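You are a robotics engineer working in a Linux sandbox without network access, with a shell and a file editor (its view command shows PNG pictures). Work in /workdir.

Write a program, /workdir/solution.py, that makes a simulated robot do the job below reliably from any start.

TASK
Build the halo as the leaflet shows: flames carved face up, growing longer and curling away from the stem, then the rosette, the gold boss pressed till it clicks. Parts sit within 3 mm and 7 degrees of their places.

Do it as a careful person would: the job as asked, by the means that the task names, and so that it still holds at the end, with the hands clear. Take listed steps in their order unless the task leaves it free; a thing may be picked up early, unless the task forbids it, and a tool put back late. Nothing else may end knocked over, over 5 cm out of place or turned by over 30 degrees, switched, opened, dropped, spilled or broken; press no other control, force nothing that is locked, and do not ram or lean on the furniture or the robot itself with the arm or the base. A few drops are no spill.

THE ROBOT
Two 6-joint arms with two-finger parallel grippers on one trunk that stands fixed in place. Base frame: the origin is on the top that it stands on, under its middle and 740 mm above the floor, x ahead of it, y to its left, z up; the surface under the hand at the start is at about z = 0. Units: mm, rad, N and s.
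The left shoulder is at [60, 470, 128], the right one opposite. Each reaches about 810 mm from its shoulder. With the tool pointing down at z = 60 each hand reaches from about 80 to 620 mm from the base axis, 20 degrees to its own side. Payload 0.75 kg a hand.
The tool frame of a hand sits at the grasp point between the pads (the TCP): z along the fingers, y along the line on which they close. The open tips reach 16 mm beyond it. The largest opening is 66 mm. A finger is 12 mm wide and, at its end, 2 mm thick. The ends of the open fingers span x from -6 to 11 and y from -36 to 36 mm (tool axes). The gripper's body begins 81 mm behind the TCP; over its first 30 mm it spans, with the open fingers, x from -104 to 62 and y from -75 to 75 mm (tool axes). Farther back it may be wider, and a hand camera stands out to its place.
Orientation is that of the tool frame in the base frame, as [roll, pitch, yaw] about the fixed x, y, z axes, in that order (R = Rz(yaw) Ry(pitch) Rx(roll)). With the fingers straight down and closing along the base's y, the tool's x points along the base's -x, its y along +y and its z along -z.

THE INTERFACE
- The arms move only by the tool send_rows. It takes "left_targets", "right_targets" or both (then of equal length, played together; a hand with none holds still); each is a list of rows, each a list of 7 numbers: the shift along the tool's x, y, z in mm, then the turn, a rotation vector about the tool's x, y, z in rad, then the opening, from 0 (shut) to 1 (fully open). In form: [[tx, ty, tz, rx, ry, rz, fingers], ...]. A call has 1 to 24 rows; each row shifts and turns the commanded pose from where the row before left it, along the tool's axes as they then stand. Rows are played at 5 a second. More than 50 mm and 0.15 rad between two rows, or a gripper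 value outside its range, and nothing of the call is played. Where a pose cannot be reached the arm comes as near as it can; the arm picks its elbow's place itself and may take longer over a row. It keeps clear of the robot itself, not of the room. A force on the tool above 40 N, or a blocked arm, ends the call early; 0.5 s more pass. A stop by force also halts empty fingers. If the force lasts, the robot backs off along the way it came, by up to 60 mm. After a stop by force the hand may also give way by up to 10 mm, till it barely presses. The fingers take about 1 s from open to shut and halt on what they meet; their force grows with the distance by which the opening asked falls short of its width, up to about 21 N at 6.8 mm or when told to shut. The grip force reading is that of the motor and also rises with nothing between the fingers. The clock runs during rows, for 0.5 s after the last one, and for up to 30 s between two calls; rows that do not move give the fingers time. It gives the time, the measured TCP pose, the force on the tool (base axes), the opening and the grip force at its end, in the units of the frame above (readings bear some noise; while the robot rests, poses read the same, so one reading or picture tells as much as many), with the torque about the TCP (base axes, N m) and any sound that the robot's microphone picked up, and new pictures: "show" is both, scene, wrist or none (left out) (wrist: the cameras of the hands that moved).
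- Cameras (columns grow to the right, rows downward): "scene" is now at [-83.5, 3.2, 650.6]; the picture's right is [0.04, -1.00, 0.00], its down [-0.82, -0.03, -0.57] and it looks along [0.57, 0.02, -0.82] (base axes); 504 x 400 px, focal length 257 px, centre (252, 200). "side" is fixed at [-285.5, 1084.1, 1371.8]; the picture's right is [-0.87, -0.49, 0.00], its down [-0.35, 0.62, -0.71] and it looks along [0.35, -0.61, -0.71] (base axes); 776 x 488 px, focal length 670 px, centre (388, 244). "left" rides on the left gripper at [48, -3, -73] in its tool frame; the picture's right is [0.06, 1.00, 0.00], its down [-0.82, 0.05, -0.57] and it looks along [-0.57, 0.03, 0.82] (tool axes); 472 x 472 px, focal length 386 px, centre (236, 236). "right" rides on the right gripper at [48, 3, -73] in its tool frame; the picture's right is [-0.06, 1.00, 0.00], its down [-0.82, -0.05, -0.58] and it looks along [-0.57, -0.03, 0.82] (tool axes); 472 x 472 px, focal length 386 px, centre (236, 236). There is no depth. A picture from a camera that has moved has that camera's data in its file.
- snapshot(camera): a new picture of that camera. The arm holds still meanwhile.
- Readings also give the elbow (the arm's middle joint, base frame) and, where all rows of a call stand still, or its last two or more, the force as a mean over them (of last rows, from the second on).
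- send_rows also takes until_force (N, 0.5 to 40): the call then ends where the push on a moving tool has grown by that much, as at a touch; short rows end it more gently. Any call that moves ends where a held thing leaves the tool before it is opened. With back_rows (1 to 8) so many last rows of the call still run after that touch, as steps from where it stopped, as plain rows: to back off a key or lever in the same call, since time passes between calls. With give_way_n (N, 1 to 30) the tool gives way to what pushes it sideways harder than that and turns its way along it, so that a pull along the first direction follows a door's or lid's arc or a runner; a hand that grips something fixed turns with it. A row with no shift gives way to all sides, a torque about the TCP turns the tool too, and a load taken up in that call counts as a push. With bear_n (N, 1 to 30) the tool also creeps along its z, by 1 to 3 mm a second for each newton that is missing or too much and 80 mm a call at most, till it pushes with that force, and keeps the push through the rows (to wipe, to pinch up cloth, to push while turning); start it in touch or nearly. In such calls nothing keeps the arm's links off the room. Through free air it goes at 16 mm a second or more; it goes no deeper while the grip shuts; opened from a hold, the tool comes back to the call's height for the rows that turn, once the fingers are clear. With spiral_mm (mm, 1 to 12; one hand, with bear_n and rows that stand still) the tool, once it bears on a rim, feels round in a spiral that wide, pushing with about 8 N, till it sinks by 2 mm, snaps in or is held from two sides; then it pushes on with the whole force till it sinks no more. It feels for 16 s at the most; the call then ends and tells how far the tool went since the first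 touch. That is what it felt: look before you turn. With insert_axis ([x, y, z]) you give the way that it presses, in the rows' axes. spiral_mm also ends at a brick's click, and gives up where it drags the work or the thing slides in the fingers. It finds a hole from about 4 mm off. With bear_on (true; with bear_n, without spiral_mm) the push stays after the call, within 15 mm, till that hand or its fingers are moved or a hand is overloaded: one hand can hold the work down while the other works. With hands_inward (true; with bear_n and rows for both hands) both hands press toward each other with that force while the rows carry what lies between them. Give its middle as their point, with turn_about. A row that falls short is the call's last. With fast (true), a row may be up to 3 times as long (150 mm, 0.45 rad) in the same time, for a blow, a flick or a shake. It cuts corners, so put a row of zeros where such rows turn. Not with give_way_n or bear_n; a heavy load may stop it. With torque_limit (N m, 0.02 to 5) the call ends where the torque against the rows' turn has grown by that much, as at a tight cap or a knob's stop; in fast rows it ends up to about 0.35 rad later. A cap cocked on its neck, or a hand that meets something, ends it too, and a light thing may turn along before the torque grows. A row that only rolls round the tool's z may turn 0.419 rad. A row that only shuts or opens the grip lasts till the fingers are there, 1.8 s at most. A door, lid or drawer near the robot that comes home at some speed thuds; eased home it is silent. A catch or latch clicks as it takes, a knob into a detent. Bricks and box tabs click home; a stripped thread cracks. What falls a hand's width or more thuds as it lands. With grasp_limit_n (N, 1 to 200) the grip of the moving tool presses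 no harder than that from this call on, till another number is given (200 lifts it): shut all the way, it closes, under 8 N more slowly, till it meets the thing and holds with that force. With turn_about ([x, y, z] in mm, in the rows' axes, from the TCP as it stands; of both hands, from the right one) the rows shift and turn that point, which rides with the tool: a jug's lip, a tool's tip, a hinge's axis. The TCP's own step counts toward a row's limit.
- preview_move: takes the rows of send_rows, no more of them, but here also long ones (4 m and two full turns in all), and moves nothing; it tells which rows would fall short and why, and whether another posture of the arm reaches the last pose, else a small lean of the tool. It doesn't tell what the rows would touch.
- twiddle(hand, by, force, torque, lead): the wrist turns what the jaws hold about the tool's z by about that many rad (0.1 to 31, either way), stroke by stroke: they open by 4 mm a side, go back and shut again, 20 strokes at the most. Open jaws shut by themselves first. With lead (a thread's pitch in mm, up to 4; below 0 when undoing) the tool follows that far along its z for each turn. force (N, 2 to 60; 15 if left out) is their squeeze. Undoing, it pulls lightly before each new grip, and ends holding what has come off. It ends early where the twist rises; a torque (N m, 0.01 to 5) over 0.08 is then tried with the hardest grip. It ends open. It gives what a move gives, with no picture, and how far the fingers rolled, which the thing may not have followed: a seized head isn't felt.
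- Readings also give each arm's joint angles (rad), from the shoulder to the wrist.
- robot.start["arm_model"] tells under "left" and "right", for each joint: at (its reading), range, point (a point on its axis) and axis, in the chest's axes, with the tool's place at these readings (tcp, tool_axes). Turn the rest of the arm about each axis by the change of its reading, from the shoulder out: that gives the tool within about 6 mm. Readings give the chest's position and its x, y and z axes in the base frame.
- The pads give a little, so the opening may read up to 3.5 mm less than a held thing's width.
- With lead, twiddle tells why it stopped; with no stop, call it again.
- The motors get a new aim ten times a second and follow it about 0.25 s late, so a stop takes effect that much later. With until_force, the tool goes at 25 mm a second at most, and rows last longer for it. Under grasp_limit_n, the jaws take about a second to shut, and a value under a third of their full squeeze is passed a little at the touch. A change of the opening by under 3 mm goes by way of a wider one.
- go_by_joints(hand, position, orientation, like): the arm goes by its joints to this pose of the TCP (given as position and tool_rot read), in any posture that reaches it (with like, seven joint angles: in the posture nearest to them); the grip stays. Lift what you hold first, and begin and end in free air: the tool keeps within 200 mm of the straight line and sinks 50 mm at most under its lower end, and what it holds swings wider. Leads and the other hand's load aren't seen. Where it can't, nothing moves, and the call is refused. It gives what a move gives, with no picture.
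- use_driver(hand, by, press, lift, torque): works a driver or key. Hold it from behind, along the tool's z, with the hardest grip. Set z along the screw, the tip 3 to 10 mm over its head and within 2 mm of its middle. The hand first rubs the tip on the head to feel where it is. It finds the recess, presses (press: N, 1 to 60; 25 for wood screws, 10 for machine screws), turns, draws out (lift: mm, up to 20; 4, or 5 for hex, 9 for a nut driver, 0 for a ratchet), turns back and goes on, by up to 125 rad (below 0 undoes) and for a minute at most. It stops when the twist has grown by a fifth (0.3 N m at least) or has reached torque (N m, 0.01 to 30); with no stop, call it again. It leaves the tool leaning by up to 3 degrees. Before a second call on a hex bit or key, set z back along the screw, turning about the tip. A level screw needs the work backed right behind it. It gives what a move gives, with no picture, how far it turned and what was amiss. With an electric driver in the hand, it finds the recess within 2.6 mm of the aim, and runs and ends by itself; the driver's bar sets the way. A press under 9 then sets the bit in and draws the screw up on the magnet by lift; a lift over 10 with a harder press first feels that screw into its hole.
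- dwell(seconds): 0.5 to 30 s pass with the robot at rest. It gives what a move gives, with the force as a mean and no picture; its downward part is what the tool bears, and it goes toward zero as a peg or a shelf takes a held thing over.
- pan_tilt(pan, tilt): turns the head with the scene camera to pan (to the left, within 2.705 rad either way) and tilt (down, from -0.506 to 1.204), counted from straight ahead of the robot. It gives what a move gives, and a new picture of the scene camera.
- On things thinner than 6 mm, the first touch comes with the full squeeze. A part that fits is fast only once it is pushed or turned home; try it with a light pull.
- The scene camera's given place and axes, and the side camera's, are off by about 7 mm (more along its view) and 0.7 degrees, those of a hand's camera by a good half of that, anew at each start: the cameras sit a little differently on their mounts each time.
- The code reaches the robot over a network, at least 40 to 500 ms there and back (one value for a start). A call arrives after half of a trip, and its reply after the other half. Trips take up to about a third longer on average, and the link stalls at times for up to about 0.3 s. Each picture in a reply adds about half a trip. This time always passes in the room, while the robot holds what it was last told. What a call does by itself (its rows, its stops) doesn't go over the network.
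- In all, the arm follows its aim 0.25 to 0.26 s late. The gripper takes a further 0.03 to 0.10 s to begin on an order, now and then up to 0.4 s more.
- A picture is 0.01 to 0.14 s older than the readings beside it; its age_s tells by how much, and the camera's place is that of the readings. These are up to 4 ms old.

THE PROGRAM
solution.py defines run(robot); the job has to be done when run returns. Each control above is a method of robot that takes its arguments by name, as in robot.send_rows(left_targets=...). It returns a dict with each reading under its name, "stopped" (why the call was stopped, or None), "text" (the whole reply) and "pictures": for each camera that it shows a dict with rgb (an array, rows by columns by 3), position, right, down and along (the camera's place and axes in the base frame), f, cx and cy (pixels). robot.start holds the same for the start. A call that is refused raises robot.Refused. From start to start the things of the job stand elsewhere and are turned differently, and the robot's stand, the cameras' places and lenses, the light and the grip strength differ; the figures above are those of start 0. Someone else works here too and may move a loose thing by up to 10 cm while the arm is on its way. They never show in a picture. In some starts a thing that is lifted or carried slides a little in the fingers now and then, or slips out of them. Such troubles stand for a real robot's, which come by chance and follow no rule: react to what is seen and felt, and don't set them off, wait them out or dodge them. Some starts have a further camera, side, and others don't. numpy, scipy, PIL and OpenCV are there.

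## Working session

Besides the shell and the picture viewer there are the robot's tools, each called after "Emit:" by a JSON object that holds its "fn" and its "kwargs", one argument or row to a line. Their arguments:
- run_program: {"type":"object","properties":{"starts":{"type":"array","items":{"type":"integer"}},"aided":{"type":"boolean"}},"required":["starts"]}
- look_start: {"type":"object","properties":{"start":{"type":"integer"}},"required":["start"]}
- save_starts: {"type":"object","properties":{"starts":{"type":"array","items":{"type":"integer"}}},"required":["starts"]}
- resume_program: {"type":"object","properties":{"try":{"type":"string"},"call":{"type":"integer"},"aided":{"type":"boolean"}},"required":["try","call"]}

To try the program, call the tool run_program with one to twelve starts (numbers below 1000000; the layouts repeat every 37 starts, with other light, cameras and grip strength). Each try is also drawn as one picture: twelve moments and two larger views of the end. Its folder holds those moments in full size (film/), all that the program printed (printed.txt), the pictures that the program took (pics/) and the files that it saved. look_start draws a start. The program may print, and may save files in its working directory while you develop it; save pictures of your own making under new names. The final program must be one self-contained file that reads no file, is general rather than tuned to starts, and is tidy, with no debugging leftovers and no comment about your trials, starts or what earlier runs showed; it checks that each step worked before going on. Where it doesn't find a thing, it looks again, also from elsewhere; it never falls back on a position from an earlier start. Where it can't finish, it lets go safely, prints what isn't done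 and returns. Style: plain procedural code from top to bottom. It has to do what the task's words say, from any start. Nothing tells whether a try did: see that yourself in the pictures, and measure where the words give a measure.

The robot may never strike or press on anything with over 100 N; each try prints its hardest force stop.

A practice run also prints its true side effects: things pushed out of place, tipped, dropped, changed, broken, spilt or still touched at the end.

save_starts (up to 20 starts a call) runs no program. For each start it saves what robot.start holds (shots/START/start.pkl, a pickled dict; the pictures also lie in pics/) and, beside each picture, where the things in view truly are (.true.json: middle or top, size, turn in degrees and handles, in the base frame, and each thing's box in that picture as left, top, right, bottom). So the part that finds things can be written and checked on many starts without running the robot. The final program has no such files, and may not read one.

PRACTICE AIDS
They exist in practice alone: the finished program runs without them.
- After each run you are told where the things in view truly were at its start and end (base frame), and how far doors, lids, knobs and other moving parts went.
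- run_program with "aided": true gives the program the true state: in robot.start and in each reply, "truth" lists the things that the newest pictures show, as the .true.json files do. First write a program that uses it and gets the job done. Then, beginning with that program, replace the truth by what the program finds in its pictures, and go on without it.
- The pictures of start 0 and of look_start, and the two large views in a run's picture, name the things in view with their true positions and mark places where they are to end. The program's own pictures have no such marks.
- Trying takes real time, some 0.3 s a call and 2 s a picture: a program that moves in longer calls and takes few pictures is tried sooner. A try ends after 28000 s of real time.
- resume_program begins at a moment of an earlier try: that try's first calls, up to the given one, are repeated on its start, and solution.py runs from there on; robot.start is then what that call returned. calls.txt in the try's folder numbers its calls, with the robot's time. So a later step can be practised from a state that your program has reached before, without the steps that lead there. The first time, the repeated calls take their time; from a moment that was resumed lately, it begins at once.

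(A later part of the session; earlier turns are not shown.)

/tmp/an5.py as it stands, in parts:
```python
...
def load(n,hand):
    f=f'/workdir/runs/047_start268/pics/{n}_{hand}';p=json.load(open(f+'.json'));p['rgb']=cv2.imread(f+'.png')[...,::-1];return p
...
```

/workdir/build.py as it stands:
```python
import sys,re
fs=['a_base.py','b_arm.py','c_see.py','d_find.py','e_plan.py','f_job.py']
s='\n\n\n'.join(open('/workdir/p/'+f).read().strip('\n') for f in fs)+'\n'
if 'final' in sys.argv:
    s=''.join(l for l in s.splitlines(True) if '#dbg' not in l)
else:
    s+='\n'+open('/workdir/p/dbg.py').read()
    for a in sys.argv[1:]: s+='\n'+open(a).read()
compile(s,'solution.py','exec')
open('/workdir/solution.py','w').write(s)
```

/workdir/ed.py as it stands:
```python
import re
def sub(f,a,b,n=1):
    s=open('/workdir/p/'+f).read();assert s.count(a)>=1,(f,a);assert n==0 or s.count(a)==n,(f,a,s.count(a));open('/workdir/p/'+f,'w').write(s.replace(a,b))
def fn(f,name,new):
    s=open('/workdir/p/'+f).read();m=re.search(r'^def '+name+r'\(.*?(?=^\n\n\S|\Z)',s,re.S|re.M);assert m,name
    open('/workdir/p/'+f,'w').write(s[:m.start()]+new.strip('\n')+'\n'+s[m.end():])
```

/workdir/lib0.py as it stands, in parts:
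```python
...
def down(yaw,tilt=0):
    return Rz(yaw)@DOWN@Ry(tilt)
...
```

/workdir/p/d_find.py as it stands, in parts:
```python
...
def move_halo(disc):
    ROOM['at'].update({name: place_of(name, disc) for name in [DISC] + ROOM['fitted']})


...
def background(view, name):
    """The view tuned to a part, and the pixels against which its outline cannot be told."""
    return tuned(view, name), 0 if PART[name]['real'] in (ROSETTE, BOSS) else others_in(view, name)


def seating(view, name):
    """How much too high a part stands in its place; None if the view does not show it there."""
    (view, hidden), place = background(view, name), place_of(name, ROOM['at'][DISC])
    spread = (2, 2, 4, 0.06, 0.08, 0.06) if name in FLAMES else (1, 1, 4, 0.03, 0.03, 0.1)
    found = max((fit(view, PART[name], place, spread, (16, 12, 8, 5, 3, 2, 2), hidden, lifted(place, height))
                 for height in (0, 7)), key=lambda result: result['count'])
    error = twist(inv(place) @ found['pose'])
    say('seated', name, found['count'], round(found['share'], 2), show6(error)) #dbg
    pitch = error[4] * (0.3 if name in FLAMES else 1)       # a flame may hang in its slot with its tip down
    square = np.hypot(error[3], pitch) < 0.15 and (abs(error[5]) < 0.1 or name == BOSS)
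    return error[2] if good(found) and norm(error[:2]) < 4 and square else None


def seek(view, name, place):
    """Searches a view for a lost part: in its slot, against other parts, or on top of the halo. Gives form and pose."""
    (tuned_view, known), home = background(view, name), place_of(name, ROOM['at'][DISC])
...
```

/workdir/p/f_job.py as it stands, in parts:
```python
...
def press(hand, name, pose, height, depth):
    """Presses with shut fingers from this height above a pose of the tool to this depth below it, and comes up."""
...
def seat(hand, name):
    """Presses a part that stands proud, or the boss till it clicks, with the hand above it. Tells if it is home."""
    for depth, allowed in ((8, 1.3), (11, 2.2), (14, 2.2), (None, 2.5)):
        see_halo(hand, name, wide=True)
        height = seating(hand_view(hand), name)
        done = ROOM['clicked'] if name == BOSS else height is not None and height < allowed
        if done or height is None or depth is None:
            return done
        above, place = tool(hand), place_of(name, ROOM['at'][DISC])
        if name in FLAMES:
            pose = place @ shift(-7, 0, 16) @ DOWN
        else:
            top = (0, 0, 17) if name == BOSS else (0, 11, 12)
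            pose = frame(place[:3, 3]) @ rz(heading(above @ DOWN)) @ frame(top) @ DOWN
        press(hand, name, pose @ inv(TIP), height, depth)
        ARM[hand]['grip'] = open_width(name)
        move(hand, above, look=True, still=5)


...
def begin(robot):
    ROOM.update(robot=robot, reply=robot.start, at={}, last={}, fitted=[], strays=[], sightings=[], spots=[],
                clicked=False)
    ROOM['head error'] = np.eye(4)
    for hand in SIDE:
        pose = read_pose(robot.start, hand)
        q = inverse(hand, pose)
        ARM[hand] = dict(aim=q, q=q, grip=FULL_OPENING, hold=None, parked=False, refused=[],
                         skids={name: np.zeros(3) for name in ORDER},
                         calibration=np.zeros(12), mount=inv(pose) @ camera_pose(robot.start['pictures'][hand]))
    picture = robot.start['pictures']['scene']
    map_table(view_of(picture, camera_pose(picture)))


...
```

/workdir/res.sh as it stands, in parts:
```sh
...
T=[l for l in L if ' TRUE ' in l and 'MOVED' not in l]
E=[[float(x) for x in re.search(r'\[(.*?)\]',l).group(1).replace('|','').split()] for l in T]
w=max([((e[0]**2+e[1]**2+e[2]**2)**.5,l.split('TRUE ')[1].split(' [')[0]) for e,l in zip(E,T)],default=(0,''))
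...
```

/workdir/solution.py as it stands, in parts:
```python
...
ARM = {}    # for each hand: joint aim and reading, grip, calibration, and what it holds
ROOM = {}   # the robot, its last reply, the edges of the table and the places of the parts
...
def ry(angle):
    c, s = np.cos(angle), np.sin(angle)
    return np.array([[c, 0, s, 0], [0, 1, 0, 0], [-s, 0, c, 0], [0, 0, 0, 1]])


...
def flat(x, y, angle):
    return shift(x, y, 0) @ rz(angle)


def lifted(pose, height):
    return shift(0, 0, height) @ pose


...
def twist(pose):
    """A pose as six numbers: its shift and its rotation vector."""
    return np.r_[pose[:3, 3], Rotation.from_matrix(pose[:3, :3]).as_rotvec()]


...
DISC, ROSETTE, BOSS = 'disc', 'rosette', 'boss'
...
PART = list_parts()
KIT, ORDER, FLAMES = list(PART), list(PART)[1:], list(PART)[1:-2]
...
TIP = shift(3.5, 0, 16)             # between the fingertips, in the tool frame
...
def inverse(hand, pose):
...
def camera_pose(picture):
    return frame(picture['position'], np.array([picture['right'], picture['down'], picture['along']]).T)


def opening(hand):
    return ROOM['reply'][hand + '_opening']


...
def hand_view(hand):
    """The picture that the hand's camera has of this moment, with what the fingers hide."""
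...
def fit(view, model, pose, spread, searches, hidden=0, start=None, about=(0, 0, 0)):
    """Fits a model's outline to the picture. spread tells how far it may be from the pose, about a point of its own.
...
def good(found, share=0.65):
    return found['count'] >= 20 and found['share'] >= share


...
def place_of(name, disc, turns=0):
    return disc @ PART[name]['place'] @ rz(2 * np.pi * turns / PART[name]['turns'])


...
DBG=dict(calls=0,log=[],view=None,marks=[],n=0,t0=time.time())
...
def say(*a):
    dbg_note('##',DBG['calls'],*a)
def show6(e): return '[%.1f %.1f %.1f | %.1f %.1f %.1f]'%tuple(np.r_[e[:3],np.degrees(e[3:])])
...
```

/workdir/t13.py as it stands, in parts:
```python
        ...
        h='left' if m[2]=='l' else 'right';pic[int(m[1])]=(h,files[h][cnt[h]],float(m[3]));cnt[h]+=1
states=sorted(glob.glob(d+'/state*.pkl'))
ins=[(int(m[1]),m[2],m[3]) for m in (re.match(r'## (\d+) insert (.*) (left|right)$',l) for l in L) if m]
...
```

```bash
cd /workdir && awk -v a=324 -v b=336 '/^[0-9]+ /{n=$1} n>=a&&n<=b' runs/048_start268/log.txt | grep -v "miss\|make out\|like\|faces" | cut -c1-190; echo; grep -h -B3 "pressed" runs/048_start*/log.txt | grep -E "^[0-9]+ [lr]|pressed" | cut -c1-110 | paste - - | awk '{print}' | cut -c1-200 | head -30; awk -v a=537 -v b=545 '/^[0-9]+ /{n=$1} n>=a&&n<=b' runs/048_start5/log.txt | grep -v "miss\|make out\|like\|faces" | cut -c1-190 | head -14
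```

```text
324 l t1067 [251.   63.1  19.8] F [2.3, -5.4, 0.9] op 38.1 P   
## 324 EARLY right medium flame [1.4 -0.8 17.5 | -1.6 -0.2 -0.3]
325 l t1069 [250.9  63.3  19.7] F [-0.1, -0.4, -0.4] op 43.3    
326 l t1072 [250.9  63.4  63.5] F [0.3, -1.2, -6.0] op 43.3 P   
   halo 98 0.92 [-0.0 0.0 0.0 | 0.0 -0.0 0.2] [203.2 1.0 0.4 | 0.1 0.0 125.2]
## 326 seated right medium flame 157 0.92 [-0.1 -1.8 15.5 | -7.3 14.9 -0.8]
327 l t1076 [238.2  48.4  44.3] F [-1.0, 0.2, 2.5] op 0.0 P   
   halo 106 0.83 [0.3 -0.0 -0.0 | 0.0 -0.1 -0.2] [203.1 1.2 0.4 | 0.1 -0.1 125.0]
328 l t1077 [238.3  47.6  34.5] F [1.2, -1.1, 3.6] op 0.0    
329 l t1082 [236.3  42.   29.4] F [-4.5, 5.5, 34.7] op 0.0    
## 329 pressed right medium flame [-2.0 -5.4 12.9 | -1.6 -0.5 0.0]
330 l t1083 [237.4  48.   38.6] F [0.3, -1.3, -5.3] op 0.0    
331 l t1086 [249.3  64.6  60.7] F [4.2, -10.6, -1.5] op 56.8 P   
   halo 97 0.87 [-2.6 0.6 -0.0 | -0.1 -0.0 -0.5] [204.0 -1.2 0.4 | 0.0 -0.1 124.5]
## 331 seated right medium flame 110 0.7 [-1.2 -1.3 9.0 | -5.0 6.7 0.2]
332 l t1090 [236.8  44.6  44.9] F [1.3, -1.2, 3.5] op 0.2 P   
   halo 117 0.88 [0.3 0.1 -0.1 | -0.0 -0.1 -0.1] [203.8 -1.0 0.3 | 0.1 -0.1 124.4]
333 l t1091 [236.8  44.4  30.5] F [-0.1, -1.7, 7.4] op 0.2    
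334 l t1095 [237.8  37.1  28.9] F [-6.3, 9.7, 35.2] op 0.2    
## 334 pressed right medium flame [-1.9 -7.5 12.5 | -2.5 -0.8 -0.4]
335 l t1097 [238.8  44.6  39.8] F [1.1, -1.8, -6.6] op 0.2    
336 l t1100 [249.4  64.2  57.9] F [5.4, -10.5, -2.7] op 57.2 P   
   halo 110 0.85 [-3.8 -0.2 -0.9 | 0.1 0.2 -0.9] [206.1 -4.1 -0.6 | -0.2 0.2 123.5]
## 336 seated right medium flame 119 0.73 [-1.1 -2.7 9.9 | -7.5 8.7 0.5]

99 r t313 [256.9  17.7  16.2] F [0.1, 1.2, 15.5] op 0.1    	## 99 pressed crown flame [0.0 0.9 -0.2 | 0.8 -0.3 -0.0]
161 r t492 [253.8 -22.7  16.1] F [0.5, -0.6, 16.0] op 0.2    	## 161 pressed right long flame [0.3 1.3 0.4 | 0.7 -0.3 -0.1]
243 l t730 [206.6  54.5  16.4] F [-1.4, 1.8, 17.5] op 0.1    	## 243 pressed left medium flame [1.0 -1.2 0.1 | -0.7 -0.3 0.1]
322 r t955 [177.5  50.2  24.8] F [2.4, 4.4, 19.2] op 0.2    	## 322 pressed left short flame [5.6 5.2 8.4 | 2.5 -0.7 -0.3]
327 r t968 [178.   50.   24.1] F [1.6, 3.7, 18.6] op 0.0    	## 327 pressed left short flame [6.7 7.0 7.5 | 2.7 -0.8 -0.3]
332 r t981 [178.8  49.7  22.7] F [3.5, 7.7, 21.0] op 0.0    	## 332 pressed left short flame [8.1 7.7 6.2 | 3.5 -1.0 -0.2]
352 l t1053 [169.3  33.3  17. ] F [0.2, -1.3, 16.8] op 0.1    	## 352 pressed left short flame [0.5 -4.4 0.3 | -1.4 -0.3 0.0]
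413 l t1233 [151.6   9.1  26.1] F [0.9, 5.5, 21.0] op 0.0    	## 413 pressed left tiny flame [4.5 -6.4 9.8 | -2.8 -0.5 0.4]
123 r t390 [143.7 -19.   15.8] F [-1.2, -1.9, 18.9] op 0.0    	## 123 pressed crown flame [-1.4 1.6 -0.4 | 0.6 -0.0 0.1]
290 r t958 [143.7  13.2  15.7] F [-0.1, 1.1, 15.9] op 0.0    	## 290 pressed right long flame [-0.5 1.9 -0.4 | 0.8 -0.0 0.1]
345 l t1119 [189.7 -53.   15.2] F [0.7, 1.7, 12.3] op 0.0    	## 345 pressed left medium flame [1.6 -0.5 -0.7 | -0.3 -0.1 0.1]
365 l t1179 [163.7  50.9  15.8] F [-0.2, 2.2, 19.7] op 0.0    	## 365 pressed right medium flame [1.4 -1.7 -0.3 | -0.7 -0.3 -0.1]
399 r t1292 [230.8 -50.2  15.5] F [-4.9, -6.2, 18.1] op 0.0    	## 399 pressed left short flame [-0.9 0.1 -1.0 | 0.4 0.1 0.2]
528 r t1748 [234.6  48.7  32.3] F [0.4, -2.8, 24.8] op 0.0    	## 528 pressed right tiny flame [4.0 5.0 17.2 | 2.5 -1.0 -0.6]
668 l t2355 [232.1  50.2  15.7] F [-3.7, 9.1, 16.6] op 0.0    	## 668 pressed right tiny flame [0.8 2.8 -0.8 | -0.6 -0.0 0.1]
101 r t340 [172.4  48.8  15.6] F [2.2, 4.4, 16.0] op 0.1    	## 101 pressed crown flame [2.9 1.4 -0.2 | 0.7 -0.5 -0.1]
329 l t1082 [236.3  42.   29.4] F [-4.5, 5.5, 34.7] op 0.0    	## 329 pressed right medium flame [-2.0 -5.4 12.9 | -1.6 -0.5 0.0]
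334 l t1095 [237.8  37.1  28.9] F [-6.3, 9.7, 35.2] op 0.2    	## 334 pressed right medium flame [-1.9 -7.5 12.5 | -2.5 -0.8 -0.4]
339 l t1108 [243.6  34.   31.4] F [0.6, 0.0, -0.4] op 0.4   STOP stopped in row 15 (left hand): the force on t	## 339 pressed right medium flame [0.7 -6.2 16.0 | -2.3 -1.0 -0.4]
350 l t1142 [242.6  34.2  30.6] F [-5.7, 10.7, 33.6] op 0.0    	## 350 pressed right medium flame [-1.0 -4.0 14.4 | -2.0 -0.8 -0.6]
597 l t1966 [202.4 -61.5  16.3] F [-3.5, 13.6, 12.2] op 0.0    	## 597 pressed left tiny flame [0.7 -1.7 0.6 | -0.8 -0.2 -0.0]
333 r t1037 [165.7 -51.8  15.1] F [1.1, -2.9, 19.8] op 0.0    	## 333 pressed left medium flame [1.0 0.2 -0.3 | 0.7 -0.2 -0.3]
361 r t1126 [199.2  60.5  14.6] F [1.7, 5.3, 14.5] op 0.1    	## 361 pressed right medium flame [-0.6 0.8 -0.1 | 0.5 -0.3 -0.0]
422 r t1300 [205.1 -53.5  15.5] F [-0.5, 0.4, 17.3] op 0.0    	## 422 pressed left short flame [-0.1 1.4 0.0 | 1.0 -0.3 0.0]
537 r t1673 [ 222.1 -101.9  155.4] F [-3.5, -11.2, -3.3] op 66.1 P   
## 537 seated left tiny flame 50 0.55 [-2.6 -3.1 -2.8 | 1.0 4.6 -13.5]
## 537 made out left tiny flame on edge 0 [232.3 -70.4 0.0 | 2.6 -0.3 50.8] [230.6 -62.7  21.5] ([230.0, -61.0, 14.0], -96.0, 'tilt', 63, [-17.0, 45.0])
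## 537 pick left tiny flame on edge 0 right [8.8 7.0 37.1 | 0.0 0.0 0.0]
538 r t1679 [229.8 -62.1  50. ] F [0.5, 0.8, 3.4] op 31.2 P   
   sight left tiny flame on edge 0 111 0.68 [-1.5 -1.8 -0.0 | -2.4 -0.0 -1.5]
539 r t1681 [229.7 -64.6  20.5] F [-0.7, 1.4, 3.5] op 31.2    
540 r t1683 [230.6 -64.7  20.7] F [-1.5, -1.9, -0.7] op 0.2   STOP stopped in row 4 (right hand): the held thing left the tool; the commanded pose is now the measured one 
541 r t1685 [230.6 -64.8  20.6] F [0.3, 1.2, -0.1] op 23.0    
542 r t1688 [230.1 -63.6  73.1] F [0.5, 1.1, -6.1] op 23.0    
543 r t1691 [ 314.  -449.4  214.9] F [6.1, 1.1, 1.4] op 23.0    
544 head
   head sees halo [-0.3 -3.2 0.7 | 0.0 0.0 0.0]
545 r t1693 [ 314.1 -450.9  214.6] F [3.3, -0.4, 2.0] op 23.0    
```

```bash
cd /workdir && cat > /tmp/e50.py <<'EOF'
from ed import *
fn('d_find.py','seating','''
def seating(view, name):
    """How much too high a part stands in its place; None unless the view shows it in its slot, or on the peg."""
    (view, hidden), place = background(view, name), place_of(name, ROOM['at'][DISC])
    spread, starts, most_pitch = (1, 1, 4, 0.03, 0.03, 0.1), [place, lifted(place, 7)], 0.15
    if name in FLAMES:      # a flame may hang in its slot with its tip down
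        spread, starts, most_pitch = (2, 2, 4, 0.06, 0.08, 0.06), starts + [lifted(place, 14) @ ry(0.3)], 0.5
    found = max((fit(view, PART[name], place, spread, (16, 12, 8, 5, 3, 2, 2), hidden, start) for start in starts),
                key=lambda result: result['count'])
    error = twist(inv(place) @ found['pose'])
    say('seated', name, found['count'], round(found['share'], 2), show6(error)) #dbg
    square = np.hypot(error[3] / 0.15, error[4] / most_pitch) < 1 and (abs(error[5]) < 0.1 or name == BOSS)
    entered = norm(error[:2]) < 4 and (error[2] < 14 or name not in FLAMES)
    return error[2] if good(found) and entered and square else None
''')
sub('f_job.py','press(hand, name, pose @ inv(TIP), height, depth)','press(hand, name, pose @ inv(TIP), height, min(depth, 17 - height))')
EOF
PYTHONPATH=$PYTHONPATH:/workdir python3 /tmp/e50.py; python3 build.py
cat > /tmp/an6.py <<'EOF'
# replays all close-up seatings of runs with the present seating()
import json,cv2,numpy as np,os,re,glob,sys,pickle
os.chdir('/tmp')
import solution as S
from solution import *
out=[];S.dbg_note=lambda*a:out.append(a);DBG['draw']=False
for d in sorted(glob.glob('/workdir/runs/048_start*')):
    L=open(d+'/log.txt').read().split('\n');states=sorted((int(re.search(r'state(\d+)',f).group(1)),f) for f in glob.glob(d+'/state*.pkl'))
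    for i,l in enumerate(L):
        m=re.match(r'## (\d+) seated (.*flame) (\d+) ([\d.]+) (\[.*)',l)
        if not m or not L[i-1].startswith('   halo'): continue
        n,name=int(m.group(1)),m.group(2);c=[k for k in L[:i] if k.startswith(f'{n} ')][-1]
        hand='left' if c.split()[1]=='l' else 'right';op=float(c.split(' op ')[1].split()[0])
        a,r,_=pickle.load(open([f for k,f in states if k<n][-1],'rb'));ARM.update(a);ROOM.update(r);ROOM['at'].pop(name,None)
        f=f'{d}/pics/{n:03d}_{hand}';p=json.load(open(f+'.json'));p['rgb']=cv2.imread(f+'.png')[...,::-1]
        ROOM['reply']={'pictures':{hand:p},hand+'_opening':op};ARM[hand]['q']=inverse(hand,camera_pose(p)@inv(ARM[hand]['mount']))
        h=[float(x) for x in re.findall(r'\[(.*?)\]',L[i-1])[1].replace('|','').split()]
        move_halo(lifted(flat(h[0],h[1],np.radians(h[5])),h[2]));res=seating(hand_view(hand),name);o=out[-1]
        z0=float(m.group(5).split()[2]);z1=float(o[-1].split()[2])
        if abs(z0-z1)>0.7: print(d[-8:],n,name,'old',m.group(3),m.group(4),m.group(5),'new',*o[4:],res and round(res,1))
        else: print('.',end='')
EOF
PYTHONPATH=$PYTHONPATH:/workdir python3 /tmp/an6.py
```

```text
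Traceback (most recent call last):
  File "/tmp/an6.py", line 15, in <module>
    f=f'{d}/pics/{n:03d}_{hand}';p=json.load(open(f+'.json'));p['rgb']=cv2.imread(f+'.png')[...,::-1]
                                             ~~~~^^^^^^^^^^^
FileNotFoundError: [Errno 2] No such file or directory: '/workdir/runs/048_start14/pics/096_right.json'
```

```bash
cd /workdir && ls runs/048_start14/pics | sed -n '100,130p' | tr '\n' ' '; ls runs/048_start14/pics | wc -l; ls runs/048_start14/pics | tail -4; grep -c " P " runs/048_start14/log.txt; sed -n '92,98p' runs/048_start14/calls.txt
```

```text
114_right.png 117_right.json 117_right.png 118_right.json 118_right.png 121_right.json 121_right.png 122_right.json 122_right.png 123_right.json 123_right.png 125_right.json 125_right.png 126_right.json 126_right.png 131_right.json 131_right.png 133_scene.json 133_scene.png 136_left.json 136_left.png 139_left.json 139_left.png 142_left.json 142_left.png 146_left.json 146_left.png 147_left.json 147_left.png 149_left.json 149_left.png 506
572_right.json
572_right.png
574_scene.json
574_scene.png
257
92 292.4 s send_rows
93 296.2 s send_rows
94 299.9 s send_rows
95 301.6 s send_rows
96 304.4 s send_rows
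97 308.2 s send_rows
98 309.4 s send_rows
```

```bash
cd /workdir && python3 - <<'EOF'
s=open('/tmp/an6.py').read()
s=s.replace("    for i,l in enumerate(L):","    PC=[int(k.split()[0]) for k in L if re.match(r'\\d+ [lr] t.* op [\\d.-]+ P',k)];PF=[f[:-4] for f in sorted(glob.glob(d+'/pics/*t.png')) if '/000_' not in f];print(len(PC),len(PF));M=dict(zip(PC,PF))\n    for i,l in enumerate(L):")
s=s.replace("f=f'{d}/pics/{n:03d}_{hand}'","f=M[n]")
open('/tmp/an6.py','w').write(s)
EOF
PYTHONPATH=$PYTHONPATH:/workdir python3 /tmp/an6.py | sed 's/ flame//'
```

```text
212 212
......._start14 205 left medium old 34 0.18 [3.8 -3.7 4.7 | 1.2 1.5 2.6] new 225 1.0 [15.8 -2.7 0.5 | -0.1 0.0 -0.5] None
............_start14 372 right short old 122 0.95 [0.4 -0.2 -1.6 | 0.7 0.3 -0.8] new 140 0.89 [-0.3 0.5 0.1 | 4.1 3.8 -0.8] 0.1
.........354 354
._start23 125 crown old 109 0.48 [4.1 3.9 5.1 | -1.7 -3.0 -10.8] new 131 0.52 [5.3 2.0 15.2 | 2.7 15.9 -5.9] None
............_start23 367 right medium old 137 0.97 [-0.4 -0.1 0.9 | -0.8 0.7 -0.2] new 143 0.93 [-1.1 0.6 2.7 | 2.2 5.3 -0.4] 2.7
.._start23 435 right short old 122 0.95 [-0.1 -0.1 -1.0 | 0.6 2.0 -0.6] new 137 0.9 [-0.8 0.8 1.0 | 4.8 6.6 -0.4] 1.0
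...._start23 612 right tiny old 75 0.5 [2.8 2.7 10.1 | 0.3 10.8 -5.1] new 88 0.51 [6.4 2.8 4.8 | 3.3 -2.2 -0.6] None
_start23 619 right tiny old 70 0.49 [1.5 1.6 12.6 | -5.2 9.4 -6.5] new 79 0.52 [2.6 2.7 11.0 | 1.1 13.6 -5.3] None
_start23 665 right tiny old 99 0.96 [0.1 0.2 2.4 | 0.7 0.9 -0.2] new 108 0.93 [-0.6 0.8 3.5 | 4.2 4.3 0.2] 3.5
...308 308
.start268 103 crown old 164 0.95 [0.4 0.3 -0.3 | 1.2 2.8 -0.1] new 176 0.95 [0.3 0.7 0.5 | 3.3 3.5 -0.2] 0.5
..start268 152 left long old 127 0.68 [0.9 -0.8 6.2 | -12.6 -0.6 1.4] new 131 0.66 [-0.6 -1.1 9.1 | -7.2 -2.7 2.7] 9.1
.start268 179 left long old 39 0.21 [1.1 -2.6 6.9 | 4.7 0.6 8.2] new 45 0.22 [1.4 -3.7 5.9 | 0.7 3.2 8.0] None
....start268 258 right long old 48 0.2 [7.9 -0.5 6.8 | -4.4 3.0 -5.5] new 60 0.29 [8.8 0.7 4.9 | 2.1 -4.2 -5.9] None
.....start268 341 right medium old 107 0.63 [0.0 -1.1 9.3 | -1.6 11.8 1.7] new 108 0.66 [-0.4 -0.8 10.6 | -1.8 12.4 1.3] 10.6
.start268 352 right medium old 92 0.5 [1.6 1.6 8.0 | 5.3 0.5 2.8] new 93 0.51 [1.2 1.9 9.2 | 5.9 3.2 2.3] None
.start268 370 right medium old 205 0.94 [13.8 4.2 0.9 | 0.4 1.4 1.6] new 150 0.68 [12.7 4.2 2.5 | 1.5 2.8 1.6] None
..start268 456 left short old 81 0.55 [1.8 -1.6 6.2 | 1.9 -0.9 3.3] new 95 0.58 [1.4 -3.2 8.4 | -10.0 3.2 -0.0] None
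start268 469 left short old 41 0.21 [5.2 -4.6 1.0 | 0.4 6.8 0.6] new 41 0.2 [6.2 -2.9 2.8 | 3.1 9.6 -1.5] None
start268 495 left short old 127 0.97 [-0.4 0.3 -0.1 | 0.8 3.5 1.4] new 142 0.92 [-1.0 -0.4 1.6 | -2.6 7.4 1.4] 1.6
.start268 573 right short old 124 0.95 [-0.1 -0.1 0.5 | 0.6 2.9 -0.6] new 146 0.92 [-0.7 0.6 2.5 | 4.1 7.7 -0.8] 2.5
..start268 624 right tiny old 96 0.97 [-0.0 -0.0 0.1 | 0.4 0.4 -0.3] new 120 0.93 [-0.7 0.6 1.3 | 3.9 4.1 0.0] 1.3
.start268 642 right tiny old 116 0.98 [-0.1 0.3 1.1 | 0.8 1.9 1.0] new 130 1.0 [0.3 0.4 0.3 | 3.0 2.0 1.9] 0.3
.344 344
.............8_start5 330 left medium old 137 0.92 [-0.3 0.1 1.4 | 0.3 1.5 0.5] new 141 0.93 [-0.6 -0.1 2.5 | -0.0 4.1 0.9] 2.5
8_start5 335 left medium old 143 0.96 [-0.7 0.0 1.4 | 1.2 1.1 0.4] new 147 0.95 [-1.3 -0.2 2.7 | 1.0 4.5 0.9] 2.7
..8_start5 377 left short old 84 0.55 [-1.2 0.3 8.0 | 2.1 -0.6 -2.5] new 152 0.96 [0.2 -1.5 12.6 | -17.1 25.9 -2.4] None
8_start5 383 left short old 84 0.58 [-1.8 0.1 8.3 | 1.7 1.8 -2.1] new 153 0.94 [0.1 -1.5 12.8 | -17.0 26.1 -2.4] None
8_start5 390 left short old 83 0.57 [-1.7 0.1 8.4 | 1.9 2.2 -2.2] new 151 0.94 [0.1 -1.6 12.7 | -17.0 25.9 -2.4] None
..........8_start5 602 right tiny old 99 0.97 [-0.3 0.1 0.5 | 0.7 2.1 -0.8] new 122 0.94 [-0.7 0.7 1.3 | 4.3 4.2 -0.3] 1.3
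...
```

```bash
cd /workdir && cat > /tmp/e51.py <<'EOF'
from ed import *
fn('d_find.py','seating','''
def seating(view, name):
    """How much too high a part stands in its place; None unless the view shows it in its slot, or on the peg.

    A flame may hang in its slot with its tip down.
    """
    (view, hidden), place = background(view, name), place_of(name, ROOM['at'][DISC])
    spread, most_pitch = ((2, 2, 4, 0.06, 0.08, 0.06), 0.5) if name in FLAMES else ((1, 1, 4, 0.03, 0.03, 0.1), 0.15)
    found = max((fit(view, PART[name], place, spread, (16, 12, 8, 5, 3, 2, 2), hidden, lifted(place, height))
                 for height in (0, 7)), key=lambda result: result['count'])
    error = twist(inv(place) @ found['pose'])
    say('seated', name, found['count'], round(found['share'], 2), show6(error)) #dbg
    square = np.hypot(error[3] / 0.15, error[4] / most_pitch) < 1 and (abs(error[5]) < 0.1 or name == BOSS)
    entered = norm(error[:2]) < 4 and (error[2] < 14 or name not in FLAMES)
    return error[2] if good(found) and entered and square else None
''')
EOF
PYTHONPATH=$PYTHONPATH:/workdir python3 /tmp/e51.py; python3 build.py final; grep -c "dbg\|say(" solution.py; awk 'length>120' solution.py; python3 -m pyflakes solution.py 2>&1 | head; cp solution.py solution_049.py; diff solution_047.py solution.py | head -150
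```

```text
0
python3.13: No module named pyflakes
880,882c880,882
< def in_place(name):
<     """Whether a part is in or just above its place on the disc."""
<     return name in KIT and norm(gap(ROOM['at'][name], place_of(name, ROOM['at'][DISC]))[:2]) < 4
---
> def in_place(name, pose, within=4):
>     """Whether a part at this pose is in or just above its place on the disc."""
>     return name in ORDER and norm(gap(pose, place_of(name, ROOM['at'][DISC]))[:2]) < within
1091c1091,1094
<     """How much too high a part stands in its place; None if the view does not show it there."""
---
>     """How much too high a part stands in its place; None unless the view shows it in its slot, or on the peg.
> 
>     A flame may hang in its slot with its tip down.
>     """
1093c1096
<     spread = (2, 2, 4, 0.06, 0.08, 0.06) if name in FLAMES else (1, 1, 4, 0.03, 0.03, 0.1)
---
>     spread, most_pitch = ((2, 2, 4, 0.06, 0.08, 0.06), 0.5) if name in FLAMES else ((1, 1, 4, 0.03, 0.03, 0.1), 0.15)
1097,1098c1100,1102
<     square = norm(error[3:5]) < 0.15 and (abs(error[5]) < 0.1 or name == BOSS)
<     return error[2] if good(found) and norm(error[:2]) < 4 and square else None
---
>     square = np.hypot(error[3] / 0.15, error[4] / most_pitch) < 1 and (abs(error[5]) < 0.1 or name == BOSS)
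>     entered = norm(error[:2]) < 4 and (error[2] < 14 or name not in FLAMES)
>     return error[2] if good(found) and entered and square else None
1104c1108
<     height = seating(view, name) if norm(gap(ROOM['last'][name], home)[:2]) < 15 else None
---
>     height = seating(view, name) if in_place(name, ROOM['last'][name], 60) else None
1276c1280,1281
<     return [other for other in loose() if other != name and distance(points, other) < 20]
---
>     return [other for other in loose()
>             if other != name and distance(points, other) < 20 and not in_place(other, ROOM['at'][other])]
1439a1445,1454
> def hooked(hand, name):
>     """Lifts the held part a little. If the halo comes up with it, lets it down again and tells so."""
>     low = tool(hand)
>     move(hand, lifted(low, 16), 3, look=True)
>     if not holds(hand, name) or see_halo(hand, name):
>         return False
>     move(hand, low, 3)
>     return True
> 
> 
1441c1456
<     """Takes a part and lifts it. Tells whether it is in the fingers and was measured there."""
---
>     """Takes a part and lifts it, unless it is fast in the halo. Tells whether it was measured in the fingers."""
1443a1459,1461
>     if in_place(name, tool(hand) @ ARM[hand]['hold'], 20) and see_halo(hand, name, wide=True) and hooked(hand, name):
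>         let_go(hand, name, 3.5)
>         return False
1472c1490
<     """Lays what the hand holds down where it was taken from, or on a free spot if it leant on something there."""
---
>     """Lays what the hand holds down where it was taken from, or on a free spot if it touched something there."""
1475c1493
<     if spots[0][2, 3] != 0:
---
>     if spots[0][2, 3] != 0 or in_place(name, spots[0], 20):
1533c1551
<     if perched(name) and not in_place(name):
---
>     if perched(name) and not in_place(name, ROOM['at'][name]):
1685,1689c1703
<         stalled = tool(hand)
<         move(hand, lifted(stalled, 16), 3, look=True)
<         if holds(hand, name) and not see_halo(hand, name):
<             # The halo has come up with the part, so the part is in.
<             move(hand, stalled, 3)
---
>         if hooked(hand, name):
1716,1717c1730,1731
< def press(hand, name, pose, depth):
<     """Presses with shut fingers from a pose of the tool, aiming this much lower, and comes up again."""
---
> def press(hand, name, pose, height, depth):
>     """Presses with shut fingers from this height above a pose of the tool to this depth below it, and comes up."""
1723c1737
<     move(hand, lifted(pose, 8), 8, still=0)
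---
>     move(hand, lifted(pose, max(8, height + 4)), 8, still=0)
1747c1761
<         press(hand, name, pose @ inv(TIP), depth)
---
>         press(hand, name, pose @ inv(TIP), height, min(depth, 17 - height))
1836,1838c1850,1854
<         disc, done = ROOM['at'][DISC], False
<         strayed = norm(gap(disc, ROOM['site'])[:2]) > 25
<         if slides and (strayed or not workable(disc, 0, hands=1)):
---
>         if in_place(name, ROOM['at'][name], 20) and reseat(name):
>             return True
>         disc = ROOM['at'][DISC]
>         strayed, usable = norm(gap(disc, ROOM['site'])[:2]) > 25, workable(disc, 0, hands=1)
>         if slides and (strayed or not usable):
1842c1858
<         if strayed:
---
>         if strayed and usable:
1846,1849c1862
<         if in_place(name) and attempt % 4 < 3:
<             forget(name)
<             done = reseat(name)
<         elif on_top and attempt % 2 == 0:
---
>         if on_top and attempt % 2 == 0:
1853,1857c1866
<         else:
<             done = pick(plan[0], name, plan[1]) and fit_part(plan[0], name)
<         if done:
<             ROOM['fitted'].append(name)
<             move_halo(ROOM['at'][DISC])
---
>         elif pick(plan[0], name, plan[1]) and fit_part(plan[0], name):
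1904,1905c1913,1914
<         for name in ORDER:
<             if name not in ROOM['fitted'] and not add(name):
---
>         for name in [name for name in ORDER if name not in ROOM['fitted']]:
>             if not add(name):
1906a1916,1917
>             ROOM['fitted'].append(name)
>             move_halo(ROOM['at'][DISC])
```

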